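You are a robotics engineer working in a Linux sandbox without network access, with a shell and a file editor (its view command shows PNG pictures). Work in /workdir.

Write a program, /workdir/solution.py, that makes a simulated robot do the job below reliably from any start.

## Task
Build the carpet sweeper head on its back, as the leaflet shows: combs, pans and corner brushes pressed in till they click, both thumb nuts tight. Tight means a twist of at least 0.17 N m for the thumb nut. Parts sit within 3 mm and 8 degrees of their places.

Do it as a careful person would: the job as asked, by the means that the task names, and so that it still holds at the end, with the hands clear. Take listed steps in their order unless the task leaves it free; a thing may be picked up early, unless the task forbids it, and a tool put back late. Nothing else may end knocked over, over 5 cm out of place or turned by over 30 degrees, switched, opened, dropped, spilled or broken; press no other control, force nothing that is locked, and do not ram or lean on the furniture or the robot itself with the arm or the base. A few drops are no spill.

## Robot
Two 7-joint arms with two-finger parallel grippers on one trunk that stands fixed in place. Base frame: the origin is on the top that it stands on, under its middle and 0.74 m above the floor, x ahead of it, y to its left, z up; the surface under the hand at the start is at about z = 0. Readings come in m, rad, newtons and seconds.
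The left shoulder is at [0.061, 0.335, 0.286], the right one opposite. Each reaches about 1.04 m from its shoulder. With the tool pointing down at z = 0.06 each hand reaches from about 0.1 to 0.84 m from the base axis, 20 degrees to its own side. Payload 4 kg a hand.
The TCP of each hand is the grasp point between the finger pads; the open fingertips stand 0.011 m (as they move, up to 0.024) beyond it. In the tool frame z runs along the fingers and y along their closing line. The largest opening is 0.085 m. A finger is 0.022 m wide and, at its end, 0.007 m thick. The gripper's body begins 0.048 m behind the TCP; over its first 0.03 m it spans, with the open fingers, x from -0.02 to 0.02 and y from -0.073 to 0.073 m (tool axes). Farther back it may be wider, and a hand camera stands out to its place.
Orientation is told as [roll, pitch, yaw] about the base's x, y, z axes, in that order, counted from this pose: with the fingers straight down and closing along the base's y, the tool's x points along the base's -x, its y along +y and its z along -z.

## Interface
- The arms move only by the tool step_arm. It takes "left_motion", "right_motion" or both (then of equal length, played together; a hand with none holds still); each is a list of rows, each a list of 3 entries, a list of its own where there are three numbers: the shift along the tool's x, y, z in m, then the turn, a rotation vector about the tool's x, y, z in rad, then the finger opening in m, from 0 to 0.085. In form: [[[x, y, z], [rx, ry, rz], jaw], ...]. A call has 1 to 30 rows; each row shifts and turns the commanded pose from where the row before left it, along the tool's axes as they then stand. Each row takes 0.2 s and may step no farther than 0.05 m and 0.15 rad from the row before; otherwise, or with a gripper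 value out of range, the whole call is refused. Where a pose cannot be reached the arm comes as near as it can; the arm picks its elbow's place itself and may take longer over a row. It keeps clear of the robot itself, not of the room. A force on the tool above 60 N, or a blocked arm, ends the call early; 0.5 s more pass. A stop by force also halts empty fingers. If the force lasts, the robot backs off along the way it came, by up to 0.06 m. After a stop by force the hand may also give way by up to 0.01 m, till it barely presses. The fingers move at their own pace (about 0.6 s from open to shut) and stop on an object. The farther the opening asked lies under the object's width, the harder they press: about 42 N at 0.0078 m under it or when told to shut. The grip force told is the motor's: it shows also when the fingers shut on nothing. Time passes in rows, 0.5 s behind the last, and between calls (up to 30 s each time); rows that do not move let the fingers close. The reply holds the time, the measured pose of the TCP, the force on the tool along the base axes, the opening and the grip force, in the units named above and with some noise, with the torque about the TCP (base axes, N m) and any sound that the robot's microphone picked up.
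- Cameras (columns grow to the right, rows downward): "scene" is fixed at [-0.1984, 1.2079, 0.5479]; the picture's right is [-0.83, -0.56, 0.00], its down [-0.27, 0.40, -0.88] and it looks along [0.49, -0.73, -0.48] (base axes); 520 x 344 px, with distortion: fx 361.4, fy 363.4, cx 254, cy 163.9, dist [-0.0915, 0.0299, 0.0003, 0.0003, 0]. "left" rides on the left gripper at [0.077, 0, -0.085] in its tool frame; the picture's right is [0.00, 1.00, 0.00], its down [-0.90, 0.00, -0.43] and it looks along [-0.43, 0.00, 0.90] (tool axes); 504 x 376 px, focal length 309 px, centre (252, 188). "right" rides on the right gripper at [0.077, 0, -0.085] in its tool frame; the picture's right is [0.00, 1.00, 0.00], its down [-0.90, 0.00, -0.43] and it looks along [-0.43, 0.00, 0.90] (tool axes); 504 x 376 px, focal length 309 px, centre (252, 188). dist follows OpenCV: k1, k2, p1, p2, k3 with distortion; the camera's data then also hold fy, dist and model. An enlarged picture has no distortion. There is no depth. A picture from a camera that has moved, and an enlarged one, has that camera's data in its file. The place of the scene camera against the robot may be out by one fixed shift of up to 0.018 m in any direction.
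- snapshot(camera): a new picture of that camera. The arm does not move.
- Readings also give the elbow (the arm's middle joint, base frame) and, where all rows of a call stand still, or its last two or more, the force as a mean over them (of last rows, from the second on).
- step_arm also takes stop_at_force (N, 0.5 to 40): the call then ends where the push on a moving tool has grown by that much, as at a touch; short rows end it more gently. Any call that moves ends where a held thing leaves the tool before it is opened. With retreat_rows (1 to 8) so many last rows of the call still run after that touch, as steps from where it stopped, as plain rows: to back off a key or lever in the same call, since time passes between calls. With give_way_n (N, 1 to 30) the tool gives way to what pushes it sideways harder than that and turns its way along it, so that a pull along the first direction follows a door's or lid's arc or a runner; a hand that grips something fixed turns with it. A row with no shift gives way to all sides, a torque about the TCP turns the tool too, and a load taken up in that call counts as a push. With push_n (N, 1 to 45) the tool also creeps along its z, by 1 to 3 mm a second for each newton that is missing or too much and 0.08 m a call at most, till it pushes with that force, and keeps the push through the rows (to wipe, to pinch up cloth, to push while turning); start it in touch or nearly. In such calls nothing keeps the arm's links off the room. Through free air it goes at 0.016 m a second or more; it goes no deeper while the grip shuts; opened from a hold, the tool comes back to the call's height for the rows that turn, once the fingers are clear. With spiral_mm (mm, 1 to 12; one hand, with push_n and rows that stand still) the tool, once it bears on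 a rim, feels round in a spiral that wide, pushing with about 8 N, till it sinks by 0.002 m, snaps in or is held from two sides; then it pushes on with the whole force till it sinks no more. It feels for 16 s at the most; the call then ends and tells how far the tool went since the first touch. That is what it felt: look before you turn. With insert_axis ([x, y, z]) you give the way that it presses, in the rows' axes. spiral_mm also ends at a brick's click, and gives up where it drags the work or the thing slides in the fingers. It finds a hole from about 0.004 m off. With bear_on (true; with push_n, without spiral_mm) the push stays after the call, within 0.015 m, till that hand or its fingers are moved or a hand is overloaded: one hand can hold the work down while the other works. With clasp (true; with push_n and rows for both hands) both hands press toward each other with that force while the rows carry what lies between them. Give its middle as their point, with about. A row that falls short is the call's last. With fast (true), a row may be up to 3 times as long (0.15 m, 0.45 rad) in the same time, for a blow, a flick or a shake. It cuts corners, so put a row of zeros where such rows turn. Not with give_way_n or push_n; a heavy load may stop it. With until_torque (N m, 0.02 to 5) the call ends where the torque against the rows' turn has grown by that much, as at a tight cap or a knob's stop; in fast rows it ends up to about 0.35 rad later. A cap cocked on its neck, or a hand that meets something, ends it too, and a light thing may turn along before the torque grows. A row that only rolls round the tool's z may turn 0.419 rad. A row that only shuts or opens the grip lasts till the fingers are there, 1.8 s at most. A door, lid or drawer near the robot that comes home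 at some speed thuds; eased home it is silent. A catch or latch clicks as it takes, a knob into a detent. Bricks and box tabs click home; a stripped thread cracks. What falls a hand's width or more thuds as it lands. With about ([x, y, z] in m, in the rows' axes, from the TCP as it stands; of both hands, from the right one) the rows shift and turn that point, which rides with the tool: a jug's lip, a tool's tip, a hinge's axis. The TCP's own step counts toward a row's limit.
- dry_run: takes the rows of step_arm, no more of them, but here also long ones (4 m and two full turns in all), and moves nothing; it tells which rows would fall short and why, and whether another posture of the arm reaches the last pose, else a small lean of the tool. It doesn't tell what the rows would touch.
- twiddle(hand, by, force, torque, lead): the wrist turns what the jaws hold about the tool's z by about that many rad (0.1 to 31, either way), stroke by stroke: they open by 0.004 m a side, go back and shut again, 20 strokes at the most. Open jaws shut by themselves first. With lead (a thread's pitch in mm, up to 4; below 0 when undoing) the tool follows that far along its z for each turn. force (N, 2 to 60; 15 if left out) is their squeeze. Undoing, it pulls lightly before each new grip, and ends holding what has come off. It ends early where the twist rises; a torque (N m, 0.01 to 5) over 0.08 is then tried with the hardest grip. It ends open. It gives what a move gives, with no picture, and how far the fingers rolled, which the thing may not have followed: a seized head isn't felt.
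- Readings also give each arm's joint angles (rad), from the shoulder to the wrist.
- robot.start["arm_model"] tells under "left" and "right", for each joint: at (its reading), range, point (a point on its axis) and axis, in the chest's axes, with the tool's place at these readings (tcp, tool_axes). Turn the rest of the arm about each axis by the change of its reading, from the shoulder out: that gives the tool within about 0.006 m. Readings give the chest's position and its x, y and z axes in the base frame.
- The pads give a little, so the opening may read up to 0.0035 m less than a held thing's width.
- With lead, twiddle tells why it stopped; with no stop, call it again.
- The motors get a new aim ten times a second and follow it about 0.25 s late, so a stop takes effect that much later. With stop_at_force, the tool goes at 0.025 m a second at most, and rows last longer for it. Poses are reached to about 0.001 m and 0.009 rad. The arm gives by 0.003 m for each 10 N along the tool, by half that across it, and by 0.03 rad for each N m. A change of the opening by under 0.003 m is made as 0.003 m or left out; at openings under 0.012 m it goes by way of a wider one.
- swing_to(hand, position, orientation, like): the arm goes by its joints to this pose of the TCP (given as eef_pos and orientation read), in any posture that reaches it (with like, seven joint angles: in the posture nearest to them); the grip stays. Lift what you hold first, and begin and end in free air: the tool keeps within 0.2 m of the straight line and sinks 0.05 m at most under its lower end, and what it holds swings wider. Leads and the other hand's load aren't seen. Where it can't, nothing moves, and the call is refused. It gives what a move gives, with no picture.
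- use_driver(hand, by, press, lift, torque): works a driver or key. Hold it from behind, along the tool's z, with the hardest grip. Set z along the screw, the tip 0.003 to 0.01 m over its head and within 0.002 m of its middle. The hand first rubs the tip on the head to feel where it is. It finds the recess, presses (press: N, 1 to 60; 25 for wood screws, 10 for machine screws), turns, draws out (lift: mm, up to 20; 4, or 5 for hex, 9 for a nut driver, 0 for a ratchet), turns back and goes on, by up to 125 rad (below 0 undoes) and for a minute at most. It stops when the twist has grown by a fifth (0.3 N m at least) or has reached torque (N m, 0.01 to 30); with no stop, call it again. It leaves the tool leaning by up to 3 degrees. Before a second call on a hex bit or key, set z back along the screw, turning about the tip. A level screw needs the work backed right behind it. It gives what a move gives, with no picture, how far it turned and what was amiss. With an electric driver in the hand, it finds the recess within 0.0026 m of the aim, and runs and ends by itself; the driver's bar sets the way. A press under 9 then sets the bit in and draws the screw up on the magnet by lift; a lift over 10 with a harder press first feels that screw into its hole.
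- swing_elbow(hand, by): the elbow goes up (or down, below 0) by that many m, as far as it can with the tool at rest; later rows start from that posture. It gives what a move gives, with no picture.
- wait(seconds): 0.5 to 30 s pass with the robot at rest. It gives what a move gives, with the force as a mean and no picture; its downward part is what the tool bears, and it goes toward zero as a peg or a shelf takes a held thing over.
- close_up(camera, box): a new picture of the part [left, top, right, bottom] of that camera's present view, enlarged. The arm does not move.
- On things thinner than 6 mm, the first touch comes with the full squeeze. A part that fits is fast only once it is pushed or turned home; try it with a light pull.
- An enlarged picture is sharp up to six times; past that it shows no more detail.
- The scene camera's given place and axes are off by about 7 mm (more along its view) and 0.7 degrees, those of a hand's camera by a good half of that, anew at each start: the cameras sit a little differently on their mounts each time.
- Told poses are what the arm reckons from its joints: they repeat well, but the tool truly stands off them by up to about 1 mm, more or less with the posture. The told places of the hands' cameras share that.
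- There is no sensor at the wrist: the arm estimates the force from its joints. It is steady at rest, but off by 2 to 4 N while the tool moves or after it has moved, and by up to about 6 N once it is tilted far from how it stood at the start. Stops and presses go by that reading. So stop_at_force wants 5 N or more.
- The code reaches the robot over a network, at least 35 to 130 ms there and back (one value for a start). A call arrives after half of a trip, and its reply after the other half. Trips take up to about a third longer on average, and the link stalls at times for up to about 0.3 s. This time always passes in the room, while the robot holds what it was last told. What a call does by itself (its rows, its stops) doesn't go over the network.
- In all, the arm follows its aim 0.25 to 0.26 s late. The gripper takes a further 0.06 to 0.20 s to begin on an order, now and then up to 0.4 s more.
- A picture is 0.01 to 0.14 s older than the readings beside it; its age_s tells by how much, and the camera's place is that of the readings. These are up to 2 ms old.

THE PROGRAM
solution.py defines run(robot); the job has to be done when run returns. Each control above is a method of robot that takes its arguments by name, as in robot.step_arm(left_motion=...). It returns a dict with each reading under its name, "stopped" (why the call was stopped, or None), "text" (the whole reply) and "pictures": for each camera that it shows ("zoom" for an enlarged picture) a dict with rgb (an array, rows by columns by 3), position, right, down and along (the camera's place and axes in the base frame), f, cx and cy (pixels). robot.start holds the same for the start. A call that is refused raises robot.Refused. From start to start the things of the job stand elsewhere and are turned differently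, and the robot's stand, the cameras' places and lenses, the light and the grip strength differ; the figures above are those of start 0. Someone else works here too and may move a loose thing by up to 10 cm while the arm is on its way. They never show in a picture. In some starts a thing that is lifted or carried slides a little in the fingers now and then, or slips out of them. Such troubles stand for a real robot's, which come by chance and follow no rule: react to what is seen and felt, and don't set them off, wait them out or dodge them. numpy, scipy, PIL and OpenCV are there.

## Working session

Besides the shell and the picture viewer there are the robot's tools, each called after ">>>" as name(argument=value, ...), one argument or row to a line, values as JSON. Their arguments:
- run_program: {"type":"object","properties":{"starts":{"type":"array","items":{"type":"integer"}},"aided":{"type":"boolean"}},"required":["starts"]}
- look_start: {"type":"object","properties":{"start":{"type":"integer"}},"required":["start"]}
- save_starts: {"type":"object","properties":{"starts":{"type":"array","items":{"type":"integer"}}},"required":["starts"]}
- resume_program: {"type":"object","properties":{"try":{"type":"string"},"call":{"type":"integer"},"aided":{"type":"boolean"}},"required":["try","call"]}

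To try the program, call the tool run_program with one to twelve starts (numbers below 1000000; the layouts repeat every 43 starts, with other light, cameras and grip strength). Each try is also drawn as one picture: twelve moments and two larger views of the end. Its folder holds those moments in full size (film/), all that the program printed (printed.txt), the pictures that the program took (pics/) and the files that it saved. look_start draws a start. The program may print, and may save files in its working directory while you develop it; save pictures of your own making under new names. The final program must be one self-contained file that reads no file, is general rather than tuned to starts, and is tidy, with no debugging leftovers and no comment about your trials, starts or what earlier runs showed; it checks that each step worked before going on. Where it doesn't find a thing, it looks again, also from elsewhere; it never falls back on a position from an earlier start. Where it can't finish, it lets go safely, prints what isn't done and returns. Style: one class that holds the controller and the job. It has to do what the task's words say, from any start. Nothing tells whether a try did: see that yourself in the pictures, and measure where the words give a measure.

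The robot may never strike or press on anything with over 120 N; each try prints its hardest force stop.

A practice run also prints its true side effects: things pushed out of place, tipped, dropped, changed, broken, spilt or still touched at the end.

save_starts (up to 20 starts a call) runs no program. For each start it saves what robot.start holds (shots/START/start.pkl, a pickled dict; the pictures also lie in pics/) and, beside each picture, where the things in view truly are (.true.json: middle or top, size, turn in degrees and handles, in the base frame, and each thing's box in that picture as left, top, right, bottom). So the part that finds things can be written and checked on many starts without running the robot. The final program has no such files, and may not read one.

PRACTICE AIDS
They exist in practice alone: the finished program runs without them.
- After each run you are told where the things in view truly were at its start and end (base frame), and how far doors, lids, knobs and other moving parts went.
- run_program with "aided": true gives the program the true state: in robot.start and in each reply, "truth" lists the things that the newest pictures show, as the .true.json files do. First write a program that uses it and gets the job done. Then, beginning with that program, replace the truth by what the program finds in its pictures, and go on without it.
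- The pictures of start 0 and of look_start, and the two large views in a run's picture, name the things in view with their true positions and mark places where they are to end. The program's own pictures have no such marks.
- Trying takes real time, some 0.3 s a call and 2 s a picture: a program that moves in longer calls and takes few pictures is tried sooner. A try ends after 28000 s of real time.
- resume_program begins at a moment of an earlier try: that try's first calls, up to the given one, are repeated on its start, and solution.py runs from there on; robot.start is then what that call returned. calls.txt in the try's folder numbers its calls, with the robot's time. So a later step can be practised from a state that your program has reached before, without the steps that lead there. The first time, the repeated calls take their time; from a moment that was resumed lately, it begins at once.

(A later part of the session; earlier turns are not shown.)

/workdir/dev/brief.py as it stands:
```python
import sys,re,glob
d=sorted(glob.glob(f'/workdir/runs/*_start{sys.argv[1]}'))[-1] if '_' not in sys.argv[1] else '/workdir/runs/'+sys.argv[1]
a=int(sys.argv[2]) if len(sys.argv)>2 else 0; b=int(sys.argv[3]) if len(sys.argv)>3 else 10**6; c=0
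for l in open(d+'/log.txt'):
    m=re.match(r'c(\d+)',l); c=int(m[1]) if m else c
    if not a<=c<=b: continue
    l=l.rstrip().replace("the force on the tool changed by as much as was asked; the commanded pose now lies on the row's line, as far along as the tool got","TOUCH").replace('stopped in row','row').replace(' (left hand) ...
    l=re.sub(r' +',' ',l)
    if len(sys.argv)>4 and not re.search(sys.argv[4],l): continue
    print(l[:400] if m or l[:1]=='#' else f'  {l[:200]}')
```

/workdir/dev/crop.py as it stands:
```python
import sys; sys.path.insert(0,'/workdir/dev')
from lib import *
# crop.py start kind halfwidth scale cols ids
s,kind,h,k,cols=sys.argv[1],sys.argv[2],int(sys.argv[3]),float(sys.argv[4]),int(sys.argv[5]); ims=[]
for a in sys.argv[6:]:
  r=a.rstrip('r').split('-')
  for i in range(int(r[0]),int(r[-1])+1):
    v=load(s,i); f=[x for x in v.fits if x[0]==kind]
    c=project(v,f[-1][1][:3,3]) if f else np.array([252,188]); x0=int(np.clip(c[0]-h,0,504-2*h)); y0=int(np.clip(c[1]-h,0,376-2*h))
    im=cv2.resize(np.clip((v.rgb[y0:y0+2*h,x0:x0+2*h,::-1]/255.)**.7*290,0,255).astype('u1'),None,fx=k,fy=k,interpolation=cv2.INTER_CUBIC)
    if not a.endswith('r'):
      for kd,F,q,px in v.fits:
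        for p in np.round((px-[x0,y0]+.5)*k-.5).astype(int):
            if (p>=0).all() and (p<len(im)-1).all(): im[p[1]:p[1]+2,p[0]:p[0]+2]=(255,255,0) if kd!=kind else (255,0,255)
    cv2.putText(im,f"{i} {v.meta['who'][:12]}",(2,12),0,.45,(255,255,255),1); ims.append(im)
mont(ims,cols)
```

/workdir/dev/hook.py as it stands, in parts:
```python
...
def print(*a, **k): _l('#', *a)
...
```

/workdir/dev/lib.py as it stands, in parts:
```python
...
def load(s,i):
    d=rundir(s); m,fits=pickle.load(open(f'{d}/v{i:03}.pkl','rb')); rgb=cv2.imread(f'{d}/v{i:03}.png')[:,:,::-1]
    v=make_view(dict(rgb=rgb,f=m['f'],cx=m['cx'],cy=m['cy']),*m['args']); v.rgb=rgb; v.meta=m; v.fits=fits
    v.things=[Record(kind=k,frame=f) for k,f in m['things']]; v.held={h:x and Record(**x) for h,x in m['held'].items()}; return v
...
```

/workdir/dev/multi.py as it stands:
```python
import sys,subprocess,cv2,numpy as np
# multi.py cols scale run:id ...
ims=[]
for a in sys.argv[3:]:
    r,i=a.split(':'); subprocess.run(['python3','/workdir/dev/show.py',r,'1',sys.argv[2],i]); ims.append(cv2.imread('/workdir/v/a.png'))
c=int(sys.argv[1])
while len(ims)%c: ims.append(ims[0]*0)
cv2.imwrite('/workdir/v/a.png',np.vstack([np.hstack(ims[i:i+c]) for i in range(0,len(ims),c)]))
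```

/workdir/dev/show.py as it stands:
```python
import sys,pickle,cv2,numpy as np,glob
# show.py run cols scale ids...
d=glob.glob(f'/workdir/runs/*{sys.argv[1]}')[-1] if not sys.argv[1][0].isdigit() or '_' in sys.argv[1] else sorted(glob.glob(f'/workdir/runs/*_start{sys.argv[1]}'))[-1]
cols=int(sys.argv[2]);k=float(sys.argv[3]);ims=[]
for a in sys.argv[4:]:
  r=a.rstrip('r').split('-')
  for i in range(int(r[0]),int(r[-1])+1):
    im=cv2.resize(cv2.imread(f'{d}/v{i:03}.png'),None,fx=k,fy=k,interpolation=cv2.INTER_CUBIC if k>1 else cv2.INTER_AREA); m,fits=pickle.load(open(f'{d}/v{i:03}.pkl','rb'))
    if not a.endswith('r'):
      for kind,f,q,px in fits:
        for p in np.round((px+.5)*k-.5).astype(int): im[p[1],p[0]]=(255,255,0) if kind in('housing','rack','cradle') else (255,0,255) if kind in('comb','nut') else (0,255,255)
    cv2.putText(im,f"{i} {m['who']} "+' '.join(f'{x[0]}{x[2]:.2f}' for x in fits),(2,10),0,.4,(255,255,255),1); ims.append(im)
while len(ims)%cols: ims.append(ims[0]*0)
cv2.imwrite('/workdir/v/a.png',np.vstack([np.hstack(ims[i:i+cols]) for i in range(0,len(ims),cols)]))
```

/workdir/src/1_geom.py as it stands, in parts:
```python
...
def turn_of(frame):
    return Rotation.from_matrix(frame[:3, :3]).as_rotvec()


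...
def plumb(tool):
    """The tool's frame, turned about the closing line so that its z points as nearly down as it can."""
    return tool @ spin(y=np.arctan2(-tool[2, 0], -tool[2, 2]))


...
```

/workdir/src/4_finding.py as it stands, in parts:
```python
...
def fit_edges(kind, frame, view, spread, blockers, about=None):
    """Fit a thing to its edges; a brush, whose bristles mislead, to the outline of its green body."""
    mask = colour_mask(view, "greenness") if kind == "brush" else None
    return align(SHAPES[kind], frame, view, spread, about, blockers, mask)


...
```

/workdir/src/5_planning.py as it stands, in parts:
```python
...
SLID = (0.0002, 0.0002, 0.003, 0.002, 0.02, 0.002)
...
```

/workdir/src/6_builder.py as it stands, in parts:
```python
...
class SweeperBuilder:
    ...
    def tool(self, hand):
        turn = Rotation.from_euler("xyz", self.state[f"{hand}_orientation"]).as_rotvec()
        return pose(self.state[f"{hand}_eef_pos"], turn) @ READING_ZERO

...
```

```bash
cd /workdir; python3 dev/brief.py 016_start11 104 156 | grep -v "settle\|mask" | uniq | cut -c1-120;  python3 dev/show.py 016_start11 3 1.15 21-25 32
```

```text
c104 dry insert/travel/in_reach right hand would fall short: row 10, 11, 12 (row 10: joint 1 at its end (1 is at the sho
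c105 dry insert/travel/in_reach right hand would fall short: row 15, 16, 17, 18, 19 (row 15: joint 1 at its end (1 is at
c106 dry insert/travel/in_reach right hand would fall short: row 9, 10, 11, 12, 13, 14, 15, 16 (row 9: joint 1 at its en
c107 dry insert/travel/in_reach right hand would fall short: row 6, 7, 8, 9, 10, 11, 12, 13, 14, 15, 16 (row 6: joint 1 
c108 dry insert/travel/in_reach right hand would fall short: row 11, 12, 13, 14, 15, 16 (row 11: joint 1 at its end (1 i
c109 dry insert/travel/in_reach right hand would fall short: row 10, 11, 12 (row 10: joint 1 at its end (1 is at the sho
c110 dry insert/travel/in_reach right hand would fall short: row 15, 16, 17, 18, 19 (row 15: joint 1 at its end (1 is at
c111 dry insert/travel/in_reach right hand would fall short: row 5, 6, 7, 8, 9, 10, 11 (row 5: joint 1 at its end (1 is 
c113 t174 r insert/travel n30 [305.9 128.3 127.7] F [-0.5, -0.7, 0.8] o3.1 g51
c114 t175 r insert/travel n2 [315.1 151.5 119.1] F [-0.3, 1.7, 1.7] o3.1 g51
c115 view 22 insert/take_aim
   fit comb q0.91 [-0.2 -0. -2.4] [-0. -0.9 -0. ]
   fit housing q0.86 [0. 1.1 0.4] [0. 0. 0.3]
   fit housing q0.85 [-0. 1.5 0.4] [0. 0. 0.3]
c117 t177 r insert n4 [315.5 152.6 83.7] F [-0.6, 1.1, -0.5] o3.1 g52
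c118 view 23 insert/take_aim
   fit comb q0.96 [ 0. -0.1 -2.3] [ 0.1 -0.1 0.1]
   fit housing q0.94 [ 0.1 -0. 0.8] [0. 0.1 0.4]
   fit housing q0.94 [0.1 0. 0.8] [0. 0.1 0.4]
c125 t185 r _lw/lower/feel n8 [314.7 153.4 79.2] F [-0.9, 1.3, 0.0] o3.1 g51 row 3: TOUCH
# lower comb False [-0.1 0.2 42. ]
c126 t186 r insert n2 [314.5 153.2 81.1] F [0.1, 1.4, 0.4] o3.1 g51
c127 view 24 insert/take_aim
   fit comb q0.98 [0.1 0.1 0.6] [-0. -0.2 -0. ]
   fit housing q0.95 [0.2 0. 0.7] [0. 0.1 0.5]
c129 t190 r _lw/lower/feel n8 [315. 152.8 46.6] F [1.7, 1.4, 1.0] o3.1 g51
c136 t197 r _lw/lower/touch_down n3 [314.7 153.6 46.2] F [0.93, 1.26, -0.19] o3.1 g50
c137 t199 r lower/touch_down/feel n8 [314.6 154.2 44. ] F [0.0, 1.7, 2.5] o3.1 g51 row 5: TOUCH
c138 t200 r lower/touch_down/bear n4 [314.5 154.1 44.1] F [-0.04, 1.46, 2.24] o3.1 g51
# lower comb False [-0.3 0.8 6.9]
c139 t201 r insert n4 [315. 152.8 81.4] F [0.4, 1.7, -0.1] o3.1 g52
c140 view 25 insert/take_aim
   fit comb q0.96 [0. 0.1 1.2] [-0. 0.2 -0. ]
   fit housing q0.94 [0.2 0. 0.8] [0. 0.1 0.4]
   fit housing q0.94 [ 0.1 -0. 0.8] [0. 0.1 0.4]
c143 t206 r _lw/lower/feel n8 [314.1 155.8 48.1] F [0.4, 1.0, 2.2] o3.1 g51
c147 t210 r _lw/lower/touch_down n3 [314.8 154.9 47.6] F [0.63, 2.35, 1.76] o3.1 g51
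c148 t212 r lower/touch_down/feel n8 [314.7 155.4 43.7] F [-0.4, 0.6, 2.7] o3.1 g50 row 6: TOUCH
c149 t213 r lower/touch_down/bear n4 [314.6 155.1 44. ] F [-1.18, 0.81, 5.21] o3.1 g51
c150 t215 r lower/press/bear n4 [314.5 155.2 43.7] F [-0.59, 0.73, 9.86] o3.1 g51
c151 t216 r lower/press/bear n4 [314.5 155.5 43.6] F [-1.18, -0.16, 14.0] o3.1 g51
c152 t218 r lower/press/bear n4 [314.6 155.5 43.4] F [-2.87, -1.39, 21.09] o3.1 g51
c153 t219 r lower/press/bear n4 [314.3 155.2 42.4] F [-1.91, -2.0, 26.06] o3.1 g51 heard: snap
c154 t220 r lower/press/bear n4 [314.3 155.1 42.3] F [-3.07, -4.51, 31.91] o3.1 g51
c155 t222 r lower/press/bear n4 [313.9 154.3 42.3] F [0.82, 3.02, 10.55] o3.1 g51
# lower comb True [-0.7 -0.7 3.9]
c156 t223 r insert/let_go/set_jaw n2 [313.9 154.2 42.2] F [-0.43, 0.01, 1.66] o12.7 g0
```

View /workdir/v/a.png

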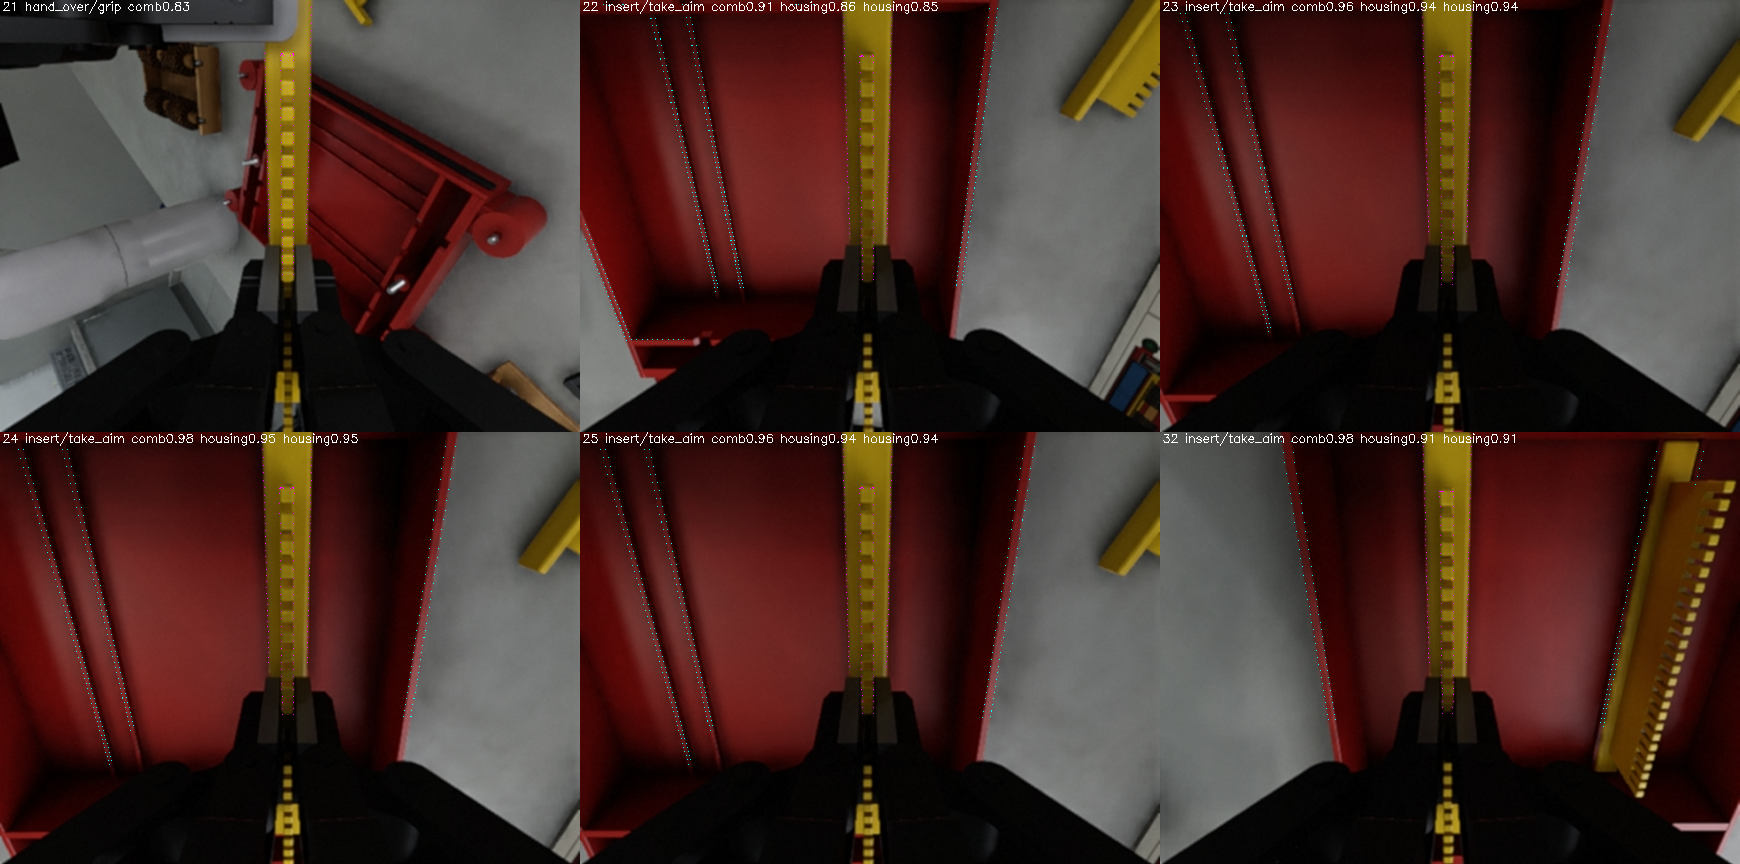

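```bash
cd /workdir; cat > /tmp/a.py <<'E'
exec(open('/workdir/dev/lib.py').read())
run=sys.argv[1]
for i in range(int(sys.argv[2]),int(sys.argv[3])+1):
    v=load(run,i); h=[x for x in v.held.values() if x]; H=[f for f in v.fits if f[0]=='housing']
    tr=[t for t in v.meta['truth'] or [] if t['name']=='sweeper housing']
    s=f"{i} {v.meta['who'][:16]:16}"
    if h:
        f=[f for f in v.fits if f[0]==h[0].kind]; A=inv(plumb(v.tool))@v.tool@h[0].tool_part
        s+=f" lean{np.degrees(np.arccos(-v.tool[2,2])):.0f} had {A[:3,3]*1e3} pitch {np.degrees(np.arcsin(A[2,0])):.1f}"
        if f: A=inv(plumb(v.tool))@f[-1][1]; s+=f" fit {A[:3,3]*1e3} {np.degrees(np.arcsin(A[2,0])):.1f} q{f[-1][2]:.2f}"
    if H: s+=f" H {H[0][1][:3,3]*1e3} {np.degrees(turn_of(H[0][1])[2]):.1f}"
    if tr: s+=f" true {np.array(tr[0]['centre'][:2])*1e3} {tr[0]['yaw']}"
    print(s)
E
OMP_NUM_THREADS=1 python3 /tmp/a.py 016_start11 21 50; cp /tmp/a.py dev/hold.py
```

```text
21 hand_over/grip   lean48 had [-83.23  -2.    22.4 ] pitch -0.8 fit [ 0.76  0.05 37.19] -0.7 q0.83 true [268. 147.] -83.0
22 insert/take_aim  lean0 had [ 0.48  0.05 37.19] pitch -0.3 fit [-0.27  0.07 34.81] 0.6 q0.91 H [268.22 147.43   0.76] -82.7 true [268. 147.] -83.0
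23 insert/take_aim  lean0 had [-0.03  0.07 34.81] pitch 0.2 fit [-0.03 -0.09 32.53] 0.3 q0.96 H [268.04 147.4    0.77] -82.8 true [268. 147.] -83.0
24 insert/take_aim  lean0 had [-0.03 -0.09 32.53] pitch 0.3 fit [-0.02  0.   33.12] 0.4 q0.98 H [268.11 147.39   0.74] -82.6 true [269. 148.] -83.0
25 insert/take_aim  lean1 had [ 0.27 -0.09 32.53] pitch -0.2 fit [ 0.41 -0.02 33.69] -0.4 q0.96 H [268.13 147.38   0.78] -82.6 true [268. 148.] -83.0
26 take             true [268. 149.] -83.0
27 take             true [268. 149.] -83.0
28 take/grip        true [268. 149.] -83.0
29 hand_over        lean43 had [82.42 -2.39 -5.63] pitch -20.0 fit [ 26.17   0.88 144.06] -11.6 q0.84 true [268. 149.] -83.0
30 hand_over/grip   lean43 had [82.41 -2.39 -5.85] pitch -20.2 fit [ 7.04  0.11 37.51] -11.2 q1.00 true [268. 149.] -83.0
31 insert/take_aim  lean1 had [-0.19  0.11 38.17] pitch -0.3 fit [-1.01  0.08 36.28] 0.8 q0.99 H [268.05 146.84   0.64] -82.3 true [268. 149.] -83.0
32 insert/take_aim  lean1 had [-0.47  0.08 36.3 ] pitch -0.1 fit [-0.46 -0.05 34.7 ] -0.0 q0.98 H [267.74 146.77   0.85] -82.4 true [268. 149.] -83.0
33 insert/take_aim  lean1 had [-0.39 -0.05 34.7 ] pitch -0.2 fit [-0.35 -0.03 36.44] -0.2 q0.98 H [268.73 143.95   0.89] -82.2 true [269. 147.] -82.0
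34 insert/take_aim  lean2 had [-0.16 -0.03 36.44] pitch -0.5 fit [ 0.4   0.01 38.07] -1.0 q0.98 H [268.98 143.09   0.8 ] -82.2 true [269. 147.] -82.0
35 insert/take_aim  lean1 had [-0.33  0.01 38.07] pitch 0.1 fit [-2.44 -0.09 34.04] 4.5 q0.56 H [268.69 143.03   0.71] -82.1 true [269. 147.] -82.0
36 insert/take_aim  lean1 had [-0.33  0.01 38.07] pitch 0.1 fit [-2.42 -0.07 35.42] 4.4 q0.96 H [269.   143.06   0.62] -82.2 true [269. 147.] -82.0
37 insert/take_aim  lean6 had [ 0.59 -0.07 35.5 ] pitch -0.5 fit [-0.09 -0.02 35.33] 0.7 q0.87 H [269.17 141.34   0.52] -82.2 true [269. 147.] -82.0
38 take             true [269. 147.] -82.0
39 take             true [269. 147.] -82.0
40 take/grip        true [269. 147.] -82.0
41 insert/take_aim  lean17 had [21.22  0.   39.47] pitch -0.1 fit [20.56  0.01 37.27] 0.8 q0.98 H [268.14 146.89   0.35] -82.2 true [269. 147.] -82.0
42 insert/take_aim  lean17 had [20.97  0.01 37.04] pitch 0.2 fit [20.9  -0.   37.17] 0.3 q0.99 H [268.12 151.08   0.88] -82.1 true [269. 147.] -82.0
43 insert/take_aim  lean17 had [21.05  0.01 37.  ] pitch 0.1 fit [21.62  0.   35.78] -0.8 q0.98 H [267.72 151.56   0.71] -82.1 true [269. 147.] -82.0
44 insert/take_aim  lean17 had [20.79  0.01 37.14] pitch 0.5 fit [22.15  0.01 33.68] -1.6 q0.99 H [267.97 151.62   0.61] -82.1 true [269. 147.] -82.0
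45 insert/take_aim  lean19 had [20.96  0.01 34.44] pitch 0.4 fit [22.14  0.01 33.27] -1.6 q0.98 H [268.29 147.68   0.67] -82.1 true [268. 148.] -82.0
46 insert/take_aim  lean21 had [20.99  0.01 34.  ] pitch 0.3 fit [21.48  0.02 34.61] -0.5 q0.97 H [269.55 147.48   0.73] -81.7 true [270. 147.] -82.0
47 insert/take_aim  lean21 had [21.31  0.02 34.72] pitch -0.2 fit [21.57  0.01 34.79] -0.6 q0.98 H [270.64 146.81   0.42] -81.5 true [271. 147.] -82.0
48 take             true [270. 146.] -82.0
49 take             true [270. 146.] -82.0
50 take/grip        true [270. 146.] -82.0
```

```bash
cd /workdir; cat > dev/t_slide.py <<'E'
exec(open('/workdir/dev/lib.py').read())
from collections import defaultdict
def pairs(runs):
    for d in runs:
        run=os.path.basename(d); n=len(glob.glob(d+'/v*.pkl')); ref=None
        for i in range(9,n+1):
            m,f=pickle.load(open(f'{d}/v{i:03}.pkl','rb'))
            if m['who'].endswith('grip'): ref=i
            elif m['who']=='insert/take_aim' and ref==i-1: yield run,ref,i
if __name__=='__main__':
  R=defaultdict(list)
  for run,a,b in pairs(sorted(glob.glob('/workdir/runs/016_*'))):
    v=load(run,b); h=[x for x in v.held.values() if x][0]; E=v.tool@h.tool_part; A=plumb(v.tool); o=[]
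    for g in (1,2.2):
        v.image=cv2.GaussianBlur((v.rgb/255.).astype('f4')**g,(0,0),.7); v.image*=np.median(v.rgb)/np.median(v.image) if g>1 else 255
        F,q=fit_edges(h.kind,E,v,SLID,[v.hand],A); d=inv(A)@F@inv(E)@A; o+=[d[2,3]*1e3,np.degrees(turn_of(d)[1])]
    R[h.kind].append((run[9:]+':'+str(b),o))
  for k,x in R.items():
    X=np.array([o for _,o in x]); print(k,len(X),'median',np.median(X,0),'mad',np.median(abs(X-np.median(X,0)),0)*1.5,' big:',' '.join(f'{n}({o[0]:.1f},{o[1]:.1f})' for n,o in x if abs(o[0])>1.2 or abs(o[1])>1.5))
E
OMP_NUM_THREADS=1 python3 dev/t_slide.py
```

```text
comb 27 median [-1.74  0.09 -1.06 -0.11] mad [0.75 0.41 0.66 0.37]  big: 0:12(-1.6,0.3) 0:30(-1.5,0.3) 1:12(-1.8,0.1) 11:22(-2.4,-0.9) 11:31(-1.9,-1.0) 11:41(-2.5,-0.9) 11:51(-1.5,0.7) 13:12(-1.8,0.4) 13:22(-2.4,0.1) 2:12(-1.6,-0.1) 2:17(-2.5,-0.3) 21:14(-2.6,0.1) 21:21(-4.2,0.1) 3:12(-1.4,-0.0) 3:19(-2.2,-0.7) 3:26(-1.4,0.4) 38:12(-2.3,-0.2) 38:17(-1.2,0.4) 6:12(-1.8,0.1) 6:17(-2.0,0.1) 8:12(-1.7,0.5) 9:14(-1.7,0.7)
pan 24 median [-0.17  1.09 -0.17  0.57] mad [0.28 0.66 0.28 0.86]  big: 1:25(-0.2,4.6) 1:35(-0.6,1.9) 10:22(0.0,2.2) 10:27(-1.6,3.7) 11:61(-0.6,1.6) 2:27(-1.5,2.7) 21:31(-0.8,1.5) 38:22(15.7,1.1) 38:27(1.5,0.4) 6:27(3.0,2.5)
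wheel 43 median [ 0.14 -0.2   0.4  -0.47] mad [0.39 0.39 0.28 0.39]  big: 0:105(3.8,0.1)
roller 20 median [-0.11  0.05 -0.18 -0.06] mad [0.19 0.15 0.23 0.15]  big: 3:71(-3.4,0.2)
guard 16 median [-0.14 -0.08 -0.2  -0.04] mad [0.15 0.24 0.2  0.14]  big: 38:75(0.8,-2.7)
nut 16 median [-0.36 -0.61 -0.61  0.08] mad [0.26 0.53 0.16 0.28]  big: 
brush 24 median [-0.61 -0.12 -0.61 -0.12] mad [0.44 0.3  0.44 0.3 ]  big: 1:112(8.9,1.0) 6:107(-2.6,-0.3)
```

```bash
cd /workdir; python3 dev/multi.py 4 0.85 016_start38:21 016_start38:22 016_start6:26 016_start6:27 016_start1:111 016_start1:112 016_start3:70 016_start3:71 016_start1:24 016_start1:25 016_start1:26 016_start1:28
```

```text
(no output)
```

View /workdir/v/a.png

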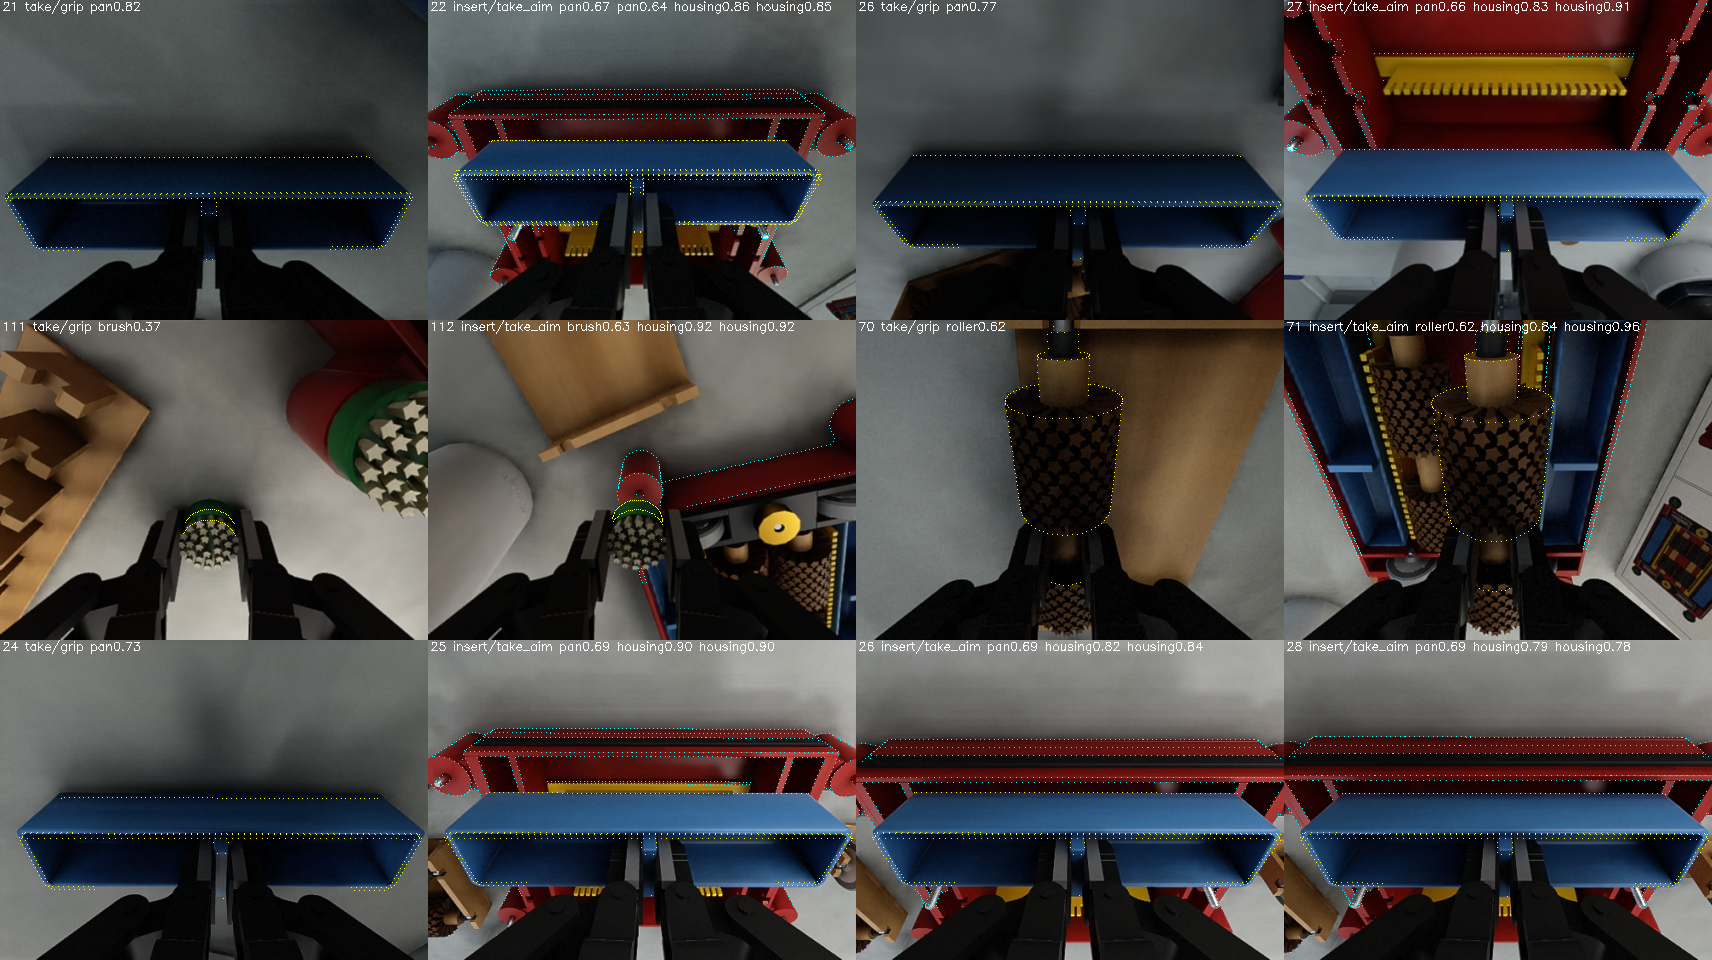

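```bash
cd /workdir; OMP_NUM_THREADS=1 python3 dev/hold.py 016_start1 22 36 | cut -c1-170; python3 dev/brief.py 016_start1 140 200 "bear|feel|lower pan" | cut -c1-130 | head -30; python3 dev/brief.py 016_start1 735 750 "view|fit brush|jaw" | cut -c1-130; python3 dev/crop.py 016_start1 brush 60 3 3 109-111; cp v/a.png v/b.png;  python3 dev/crop.py 016_start21 brush 60 3 3 100-102; python3 -c "
import cv2,numpy as np; cv2.imwrite('v/a.png',np.vstack([cv2.imread('v/b.png'),cv2.imread('v/a.png')]))"
```

```text
22 take             true [267. 156.] 90.0
23 take             true [267. 156.] 90.0
24 take/grip        true [267. 156.] 90.0
25 insert/take_aim  lean8 had [-3.76  0.02 43.58] pitch 0.0 fit [ 0.12  0.02 43.57] 0.0 q0.69 H [268.13 155.25   1.01] 90.1 true [267. 156.] 90.0
26 insert/take_aim  lean14 had [-3.76  0.02 43.4 ] pitch 0.0 fit [-3.32  0.08 43.24] -0.0 q0.69 H [267.97 155.35   0.58] 90.1 true [267. 156.] 90.0
27 insert/take_aim  lean13 had [-3.54  0.02 43.42] pitch 0.0 fit [-3.73  0.08 43.37] -0.0 q0.73 H [269.36 156.83   0.72] 90.2 true [269. 158.] 90.0
28 insert/take_aim  lean14 had [-3.76  0.02 43.4 ] pitch 0.0 fit [-3.67  0.03 43.05] 0.0 q0.69 H [270.04 159.57   0.84] 90.2 true [269. 160.] 90.0
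29 insert/take_aim  lean13 had [-3.54  0.02 43.42] pitch 0.0 fit [-3.55  0.1  42.79] -0.0 q0.73 H [273.31 159.75   0.77] 89.9 true [273. 160.] 90.0
30 insert/take_aim  lean14 had [-3.71  0.02 43.41] pitch 0.0 fit [-3.76  0.08 43.03] -0.0 q0.76 H [273.28 161.34   0.77] 90.2 true [272. 162.] 90.0
31 insert/take_aim  lean14 had [-3.71  0.02 43.41] pitch 0.0 fit [-4.09  0.01 42.89] -0.0 q0.74 H [273.77 161.34   0.7 ] 90.4 true [273. 162.] 90.0
32 take             true [274. 164.] 91.0
33 take             true [274. 164.] 91.0
34 take/grip        true [274. 164.] 91.0
35 insert/take_aim  lean8 had [ 1.87  0.06 43.44] pitch -0.0 fit [ 3.32  0.2  42.72] -0.1 q0.78 H [274.6  164.9    0.71] 90.8 true [274. 164.] 91.0
36 insert/take_aim  lean7 had [ 1.95  0.2  42.81] pitch -0.1 fit [ 1.9   0.22 42.82] -0.1 q0.79 H [274.65 164.7    1.11] 90.8 true [274. 164.] 91.0
c140 t210 r lower/press/bear n4 [220.3 155.7 44.6] F [-1.22, -2.38, 15.18] o3.3 g42
c141 t211 r lower/press/bear n4 [220.3 155.1 43.6] F [0.47, -4.62, 19.03] o3.3 g42 heard: snap
c142 t212 r lower/press/bear n4 [220.3 155.1 43.6] F [-0.73, -5.43, 26.49] o3.3 g42
c143 t214 r lower/press/bear n4 [220.2 155.1 43.6] F [2.66, 1.13, 8.42] o3.3 g42
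c155 t236 l take/grip/feel n9 [522.6 492.9 43.4] F [-1.9, 1.1, 1.1] o14.1 g0
c169 t253 l _lw/lower/feel n8 [347.3 155.8 56.9] F [-1.7, 1.9, 0.7] o6.0 g45
c174 t259 l lower/touch_down/feel n8 [347.4 155.2 50.7] F [-0.6, 2.3, 1.1] o6.0 g45 row 7: TOUCH
c175 t260 l lower/touch_down/bear n4 [347.4 155.2 50.7] F [-0.57, 2.41, 0.61] o6.0 g46
c176 t261 l lower/press/bear n4 [347.7 155.2 50.6] F [-0.43, 4.13, 10.91] o6.0 g45
c177 t263 l lower/press/bear n4 [347.8 155.2 50.5] F [-0.69, 4.61, 16.2] o6.0 g46
c178 t264 l lower/press/bear n4 [347.9 155.2 50.4] F [-0.52, 3.48, 20.91] o6.0 g45
c179 t265 l lower/press/bear n4 [348. 155.1 50.5] F [0.52, 5.13, 28.47] o6.0 g45
c180 t267 l lower/press/bear n4 [348.1 155.1 50.4] F [-1.98, 4.58, 34.01] o6.0 g45
c181 t268 l lower/press/bear n4 [348.1 155.1 50.4] F [-2.2, 3.74, 38.97] o6.0 g46
c182 t269 l lower/press/bear n4 [348.1 155.1 50.3] F [-1.34, 5.22, 44.05] o6.0 g46
c183 t271 l lower/press/bear n4 [348.1 155. 50.2] F [-1.66, 5.54, 46.52] o6.0 g45
c184 t272 l lower/press/bear n4 [346.2 157.6 50.5] F [0.16, -0.05, 3.72] o6.0 g45
# lower pan False [-1.1 2.1 2.4]
c189 t278 l _lw/lower/feel n8 [348.9 157. 56.5] F [-0.8, -0.7, 1.1] o6.0 g46
c196 t286 l lower/touch_down/feel n8 [349.1 156.5 51.9] F [-1.9, -0.3, 4.4] o6.0 g45 row 7: TOUCH
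c197 t288 l lower/touch_down/bear n4 [349.4 156.7 52.3] F [-1.36, -0.65, 4.26] o6.0 g45
c198 t289 l lower/press/bear n4 [349.6 157.1 50.8] F [-2.03, 0.0, 5.04] o6.0 g45
c199 t290 l lower/press/bear n4 [349.6 157.2 50.3] F [-2.03, 1.26, 12.69] o6.0 g46
c200 t292 l lower/press/bear n4 [349.6 157.2 50.3] F [-2.52, 0.6, 20.87] o6.0 g45
c737 view 113 insert/take_aim
   fit brush q0.81 [-0. -0. 0.4] [ 0. -0.4 0. ]
```

View /workdir/v/a.png

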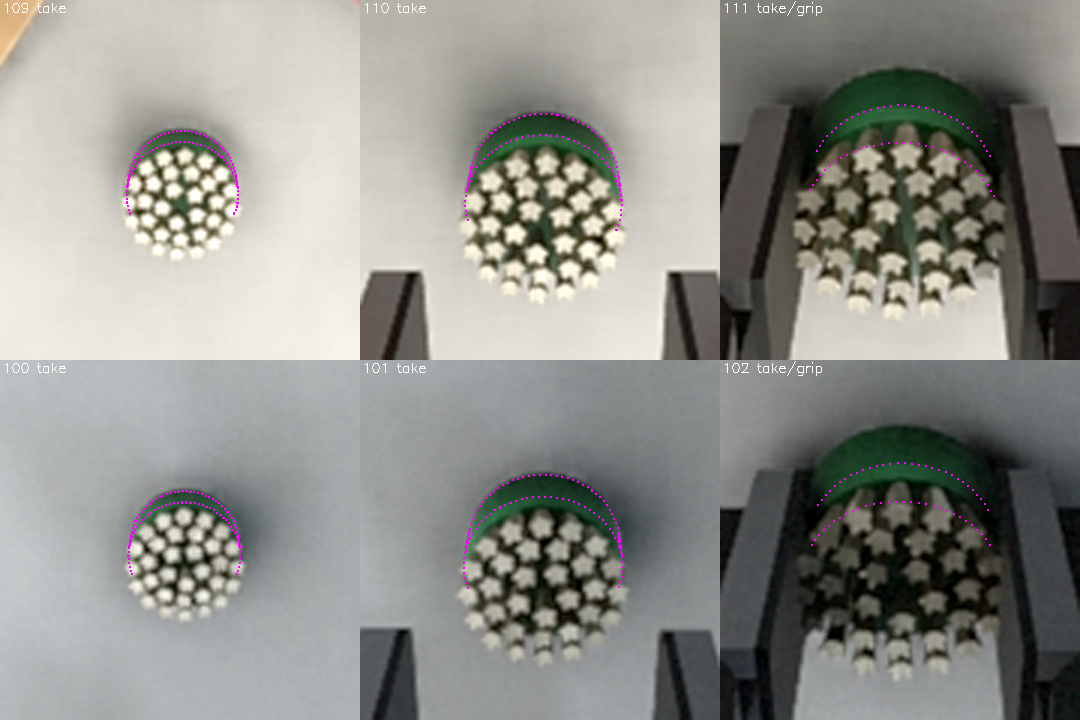

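```bash
cd /workdir; grep -A14 "view 110 " runs/016_start1/log.txt | cut -c1-130; grep -A14 "view 101 " runs/016_start21/log.txt | cut -c1-130;  for k in brush nut pan comb wheel roller guard; do echo -n "$k: "; grep -h -A1 "view.*take/grip" runs/016_start*/log.txt | grep "fit $k" | sed 's/.*q//; s/\[/ /g; s/\]/ /g' | awk '{printf "%s/%s ",$1,$2}'; echo; done
```

```text
c724 view 110 take
   fit ? mask q0.48 [-0.2 -0.  -0. ] [-0.  0. -0.]
   fit brush q0.91 [-0.   0.1  0. ] [-0. -0.  0.]
   fit ? mask q0.48 [-0.2 -0.  -0. ] [-0.  0.  0.]
   fit brush q0.90 [-0.   0.1  0. ] [-0. -0.  0.]
c725 t1368 r take/grip/settle n2 [327.  -50.6  66.2] F [-0.5, 0.3, -0.3] o33.9 g0 
c726 t1370 r take/grip/feel n9 [326.5 -50.9  26.1] F [0.6, -0.5, 1.2] o33.9 g0 
c727 t1371 r take/grip/settle n2 [327.5 -50.3  26.1] F [-0.6, -0.5, -0.4] o33.9 g0 
c728 t1372 r take/grip/settle n2 [327.2 -50.5  26. ] F [-0.6, 2.0, 0.1] o33.9 g0 
c729 t1373 r take/grip/set_jaw n2 [327.2 -50.5  26.1] F [-0.55, 1.98, 0.27] o27.9 g47 
c730 view 111 take/grip
   fit brush q0.37 [-5.9 -0.2 -0. ] [ 0. -0.  0.]
c731 t1375 r  n4 [327.4 -51.5  56.3] F [-1.1, 0.8, -2.5] o27.9 g47 
c733 t1379 r insert/travel n16 [200.3 311.8 109.1] F [0.0, 1.1, -2.0] o27.9 g46 
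c734 view 112 insert/take_aim
c736 view 101 take
   fit ? mask q0.45 [-0.3 -0.2  0.6] [ 0.  0. -0.]
   fit brush q0.91 [ 0.4 -0.   0.1] [ 0.  0. -0.]
   fit ? mask q0.46 [-0.3 -0.2  0.6] [0. 0. 0.]
   fit brush q0.89 [ 0.4 -0.   0.1] [ 0.  0. -0.]
c737 t1291 l take/grip/feel n9 [ 257.7 -280.4   26.1] F [0.9, 0.3, -1.7] o33.6 g0 
c738 t1292 l take/grip/settle n2 [ 258.  -280.1   27.4] F [1.7, -1.2, -2.4] o33.6 g0 
c739 t1293 l take/grip/settle n2 [ 258.1 -280.2   27.2] F [1.9, -0.8, -2.5] o33.6 g0 
c740 t1294 l take/grip/settle n2 [ 258.  -279.7   26.8] F [-0.1, -0.4, -1.2] o33.6 g0 
c741 t1295 l take/grip/set_jaw n2 [ 258.2 -279.7   27. ] F [0.03, -0.43, -0.9] o26.8 g44 
c742 view 102 take/grip
   fit brush q0.18 [-5.6 -0.1 -0. ] [ 0. -0.  0.]
# Trouble: the brush is not seen between the fingers.
c743 t1297 l withdraw/set_jaw n2 [ 258.2 -279.7   26.9] F [0.02, -0.47, -1.09] o32.4 g0 
c744 t1298 l withdraw/back_off n5 [ 258.4 -279.7   71.7] F [0.9, -0.8, -1.4] o32.4 g0 
brush: 0.48/-0.3 0.37/-5.9 0.47/0.4 0.50/0.2 0.58/0.7 0.61/-0.1 0.43/0.1 0.54/-0.4 0.58/0.7 0.69/0.2 0.53/0.2 0.52/-0.3 0.48/0. 0.54/-0.5 0.18/-5.6 0.50/0.5 0.37/0.6 0.68/-0. 0.70/-0. 0.48/0.3 0.46/0.4 0.65/-0.1 0.49/-0.2 0.53/-0.3 0.58/-0.3 0.61/0.1 
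nut: 0.97/-0.3 0.97/-0.1 0.94/-0.7 0.87/-0.2 0.94/-0.4 0.85/-0.1 0.95/-0.5 0.98/-1. 0.79/-0.5 0.85/-0.5 0.89/-0.5 0.92/-0. 0.93/-0.8 0.97/-1. 0.98/-0. 0.96/-0.6 0.95/-0.5 0.69/-0.4 0.84/-1. 
pan: 0.88/-0.2 0.81/-0. 0.73/-2.4 0.85/-0.1 0.87/-0.2 0.67/-0.2 0.73/-0. 0.72/-0.3 0.87/0.1 0.77/0.1 0.82/-0.5 0.83/0.2 0.77/-0.3 0.80/-0. 0.80/-0.4 0.79/-0.3 0.73/0.4 0.82/0.2 0.83/0.6 0.80/-0.2 0.77/-0.4 0.73/0.2 0.78/0.7 0.86/-0.3 
comb: 0.92/0.5 nan/-0. 0.97/-0.3 0.89/0.4 0.99/-0.8 nan/0. 0.99/0.6 0.95/0.1 nan/0. nan/-0. 0.82/0.1 1.00/-0. 0.97/0.4 0.98/-0.5 0.86/-0.1 0.87/-0.9 0.95/-0. nan/0. 0.88/0.3 0.97/0.4 0.60/-0.6 0.93/0.1 0.83/0.7 0.86/0.1 0.84/0.1 0.93/0.2 0.83/-0.2 nan/0. nan/0. nan/0. 
wheel: 0.85/-0.5 0.71/-0.3 0.76/0.2 0.79/-0.2 0.98/-0.3 0.84/0.2 0.87/0.1 0.82/0.1 0.74/0.4 0.88/0.3 0.90/-0.4 0.89/-0.7 0.90/0. 0.85/-0.3 0.89/-0. 0.70/-0. 0.88/-0.2 0.77/-1.1 0.88/-0.5 0.85/-0.4 0.93/-0.1 0.88/-0.4 0.85/-0.4 0.88/-0.2 0.73/0.5 0.68/0.3 0.78/0.4 0.81/-0.4 0.83/-0.4 0.72/-0.6 0.88/-0.7 0.84/-0.1 0.85/-0.4 0.87/-0.2 0.81/-0.4 0.70/0.1 0.79/-0. 0.79/-0. 0.87/-0. 0.84/-0.2 0.89/-0. 0.86/-0.4 0.87/0.7 0.87/-0.4 
roller: 0.70/-0.2 0.66/0.1 0.70/-0.3 0.57/-0.1 0.83/0. 0.56/0.1 0.86/0. 0.84/-0.2 0.57/-0.3 0.57/0.2 0.55/-0.2 0.52/0. 0.81/-0. 0.62/-0.3 0.81/0.2 0.58/-0.3 0.88/-0.4 0.60/-0.1 0.64/0. 0.67/-0.5 
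guard: 0.96/0.2 0.95/0.3 0.96/-0.3 0.83/-0.1 0.93/0. 0.91/-0.1 0.88/-0.4 0.87/0.2 0.91/0. 0.90/-0. 0.90/-0.5 0.94/-0. 0.93/0.1 0.90/0.1 0.95/0.2 0.95/-1.5 
```

```bash
cd /workdir; python3 - <<'E'
import pickle
s=pickle.load(open('/workdir/shots/2/start.pkl','rb'))
for h in ('left','right'): print(h,[j['range'] for j in s['arm_model'][h]['joints']] if 'joints' in s['arm_model'][h] else s['arm_model'][h].keys())
E
cat dev/base.py | sed -n 1,80p | grep -n "def " ; for s in 2 21 11 1 13; do echo "s$s dry fails: $(grep -c ' dry ' runs/016_start$s/log.txt)"; done; grep -h " dry " runs/016_start*/log.txt | sed 's/.*(row [0-9]*: //; s/(1 is at.*//; s/; short.*//' | sort | uniq -c | sort -rn | head; python3 dev/brief.py 016_start2 466 474 | grep -v " fit" | cut -c1-200; python3 dev/brief.py 016_start2 696 706 | grep -v " fit" | cut -c1-200;  python3 dev/brief.py 016_start21 578 586 | grep -v " fit" | cut -c1-260
```

```text
left dict_keys(['at', 'range', 'point', 'axis', 'slides', 'tcp', 'tool_axes'])
right dict_keys(['at', 'range', 'point', 'axis', 'slides', 'tcp', 'tool_axes'])
4:def rpy2R(o): return Rot.from_euler('xyz', o).as_matrix() @ R0
5:def R2rpy(R): return Rot.from_matrix(R @ R0.T).as_euler('xyz')
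6:def down(yaw, pitch=0.0):
9:    def __init__(s, robot):
11:    def pose(s, h): return np.array(s.st[h+'_eef_pos']), rpy2R(s.st[h+'_orientation'])
12:    def move(s, h, p, R=None, jaw=None, step=0.045, **kw):
25:    def snap(s, cam, name):
28:    def zoom(s, cam, box, name):
33:def wrap(a): return (a+np.pi)%(2*np.pi)-np.pi
34:def Rz(a): return Rot.from_euler('z',a).as_matrix()
35:def Ry(a): return Rot.from_euler('y',a).as_matrix()
36:def Rx(a): return Rot.from_euler('x',a).as_matrix()
39:def look(target,dist,psi,off=0.0):
44:def polar(h,p,R):
50:def unpolar(h,v):
54:def go(s,h,p,R,jaw=None):
67:def like(h,p,R):
72:def swing(s,h,p,R):
76:def zat(s,h,k,name,c=(252,188)):
s2 dry fails: 8
s21 dry fails: 158
s11 dry fails: 53
s1 dry fails: 15
s13 dry fails: 0
    135 joint 1 at its end 
    118 joint 6, 7 at its end 
     10 joint 6 at its end 
      2 the arm would meet the robot's body
      2 joint 1, 6 at its end 
c466 dry take/travel/in_reach left hand would fall short: row 5, 6, 7, 8, 9, 10, 11, 12, 13, 14, 15 (row 5: joint 6 at its end (1 is at the shoulder); short by 0.075 m and 0.105 rad; another posture o
c467 dry take/travel/in_reach left hand would fall short: row 5, 6, 7, 8, 9, 10, 11, 12, 13, 14, 15 (row 5: joint 6 at its end (1 is at the shoulder); short by 0.059 m and 0.122 rad; another posture o
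c468 dry take/travel/in_reach left hand would fall short: row 5, 6, 7, 8, 9, 10, 11, 12, 13, 14, 15 (row 5: joint 6 at its end (1 is at the shoulder); short by 0.054 m and 0.105 rad; another posture o
# Trouble: the left hand has no clear way.
c470 t814 l take/travel n30 [456.2 328.4 400.4] F [-1.4, -0.4, -0.4] o85.2 g0
c471 t818 l take/travel n14 [578.8 -33.6 138.5] F [1.1, -1.2, -0.1] o85.2 g0
c472 view 83 take
c474 t819 l take/stand_off n5 [591.6 -16.3 65.9] F [0.09, -0.58, -0.93] o30.0 g0
c696 t1345 r take/grip/set_jaw n2 [45.1 95.5 28.9] F [-0.84, -0.09, 0.22] o27.2 g43
c697 view 119 take/grip
c698 t1346 r n4 [45.7 95.7 59.2] F [-2.9, 1.2, -0.6] o27.2 g43
# Trouble: the right hand has no clear way.
c699 t1348 r withdraw n5 [ 45.4 96. 110.4] F [-2.5, 0.9, -0.6] o27.2 g43
# Trouble: the right hand has no clear way.
c700 t1350 r withdraw n1 [ 45.4 95.9 110.1] F [-2.44, 0.83, -0.65] o27.2 g43
# Trouble: the right hand has no clear way.
c701 t1351 r withdraw n1 [ 45.4 95.9 110.2] F [-2.4, 0.8, -0.7] o27.2 g42
# Trouble: the right hand has no clear way.
c702 t1352 r withdraw n1 [ 45.4 95.9 110.2] F [-2.4, 0.8, -0.7] o27.2 g43
c703 t1353 l unfold n1 [156.1 707.6 419.1] F [0.8, -0.6, -2.8] o85.2 g0
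c704 t1357 r unfold n6 [ 23.1 97.2 321.4] F [-0.5, 0.0, -0.4] o27.2 g43 right hand out of reach, approached as far as the arm can: row 5 (row 5: the arm would meet the other arm; short by 0.014 m and 
c705 t1361 l unfold/swing n0 [185.3 706.8 420.7] F [1.6, -1.4, -2.5] o85.2 g0
c706 t1367 r unfold/swing n0 [ 184.8 -706.9 420.1] F [-2.8, -0.4, -0.2] o27.2 g43
c578 t1088 l insert/tighten n0 [305.1 368.3 80.2] F [-2.22, -0.79, -3.64] o35.2 g0 fingers rolled: 17.977 | strokes: 6
c579 t1160 l insert/tighten n0 [304.3 369.8 76.5] F [-1.69, 2.59, 0.87] o35.2 g0 fingers rolled: 16.232 | strokes: 6
c580 t1186 l insert/tighten n0 [304.2 369.7 76.1] F [-0.07, -1.23, -0.28] o35.2 g0 fingers rolled: 2.461 | strokes: 3 | stopped: the twist at the wrist rose to the torque asked for
c581 t1187 l insert/let_go/set_jaw n2 [304.2 369.7 76.1] F [-0.05, -1.25, -0.33] o30.0 g0
c582 t1188 l insert/let_go/back_off n5 [303.9 369.3 121.6] F [-0.8, 0.4, -2.6] o30.0 g0
c583 dry take/travel/in_reach left hand would fall short: row 6, 7, 8, 9, 10, 11, 12, 13, 14, 15 (row 6: joint 6, 7 at its end (1 is at the shoulder); short by 0.012 m and 0.087 rad; another posture of the arm reaches the last pose)
c584 dry take/travel/in_reach left hand would fall short: row 7, 8, 9, 10, 11, 12, 13, 14, 15, 16 (row 7: joint 6, 7 at its end (1 is at the shoulder); short by 0.014 m and 0.105 rad; another posture of the arm reaches the last pose)
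c585 dry take/travel/in_reach left hand would fall short: row 6, 7, 8, 9, 10, 11, 12, 13, 14, 15, 16 (row 6: joint 6, 7 at its end (1 is at the shoulder); short by 0.016 m and 0.122 rad; another posture of the arm reaches the last pose)
c586 dry take/travel/in_reach left hand would fall short: row 7, 8, 9, 10, 11, 12, 13, 14, 15, 16 (row 7: joint 6, 7 at its end (1 is at the shoulder); short by 0.043 m and 0.297 rad; another posture of the arm reaches the last pose)
```

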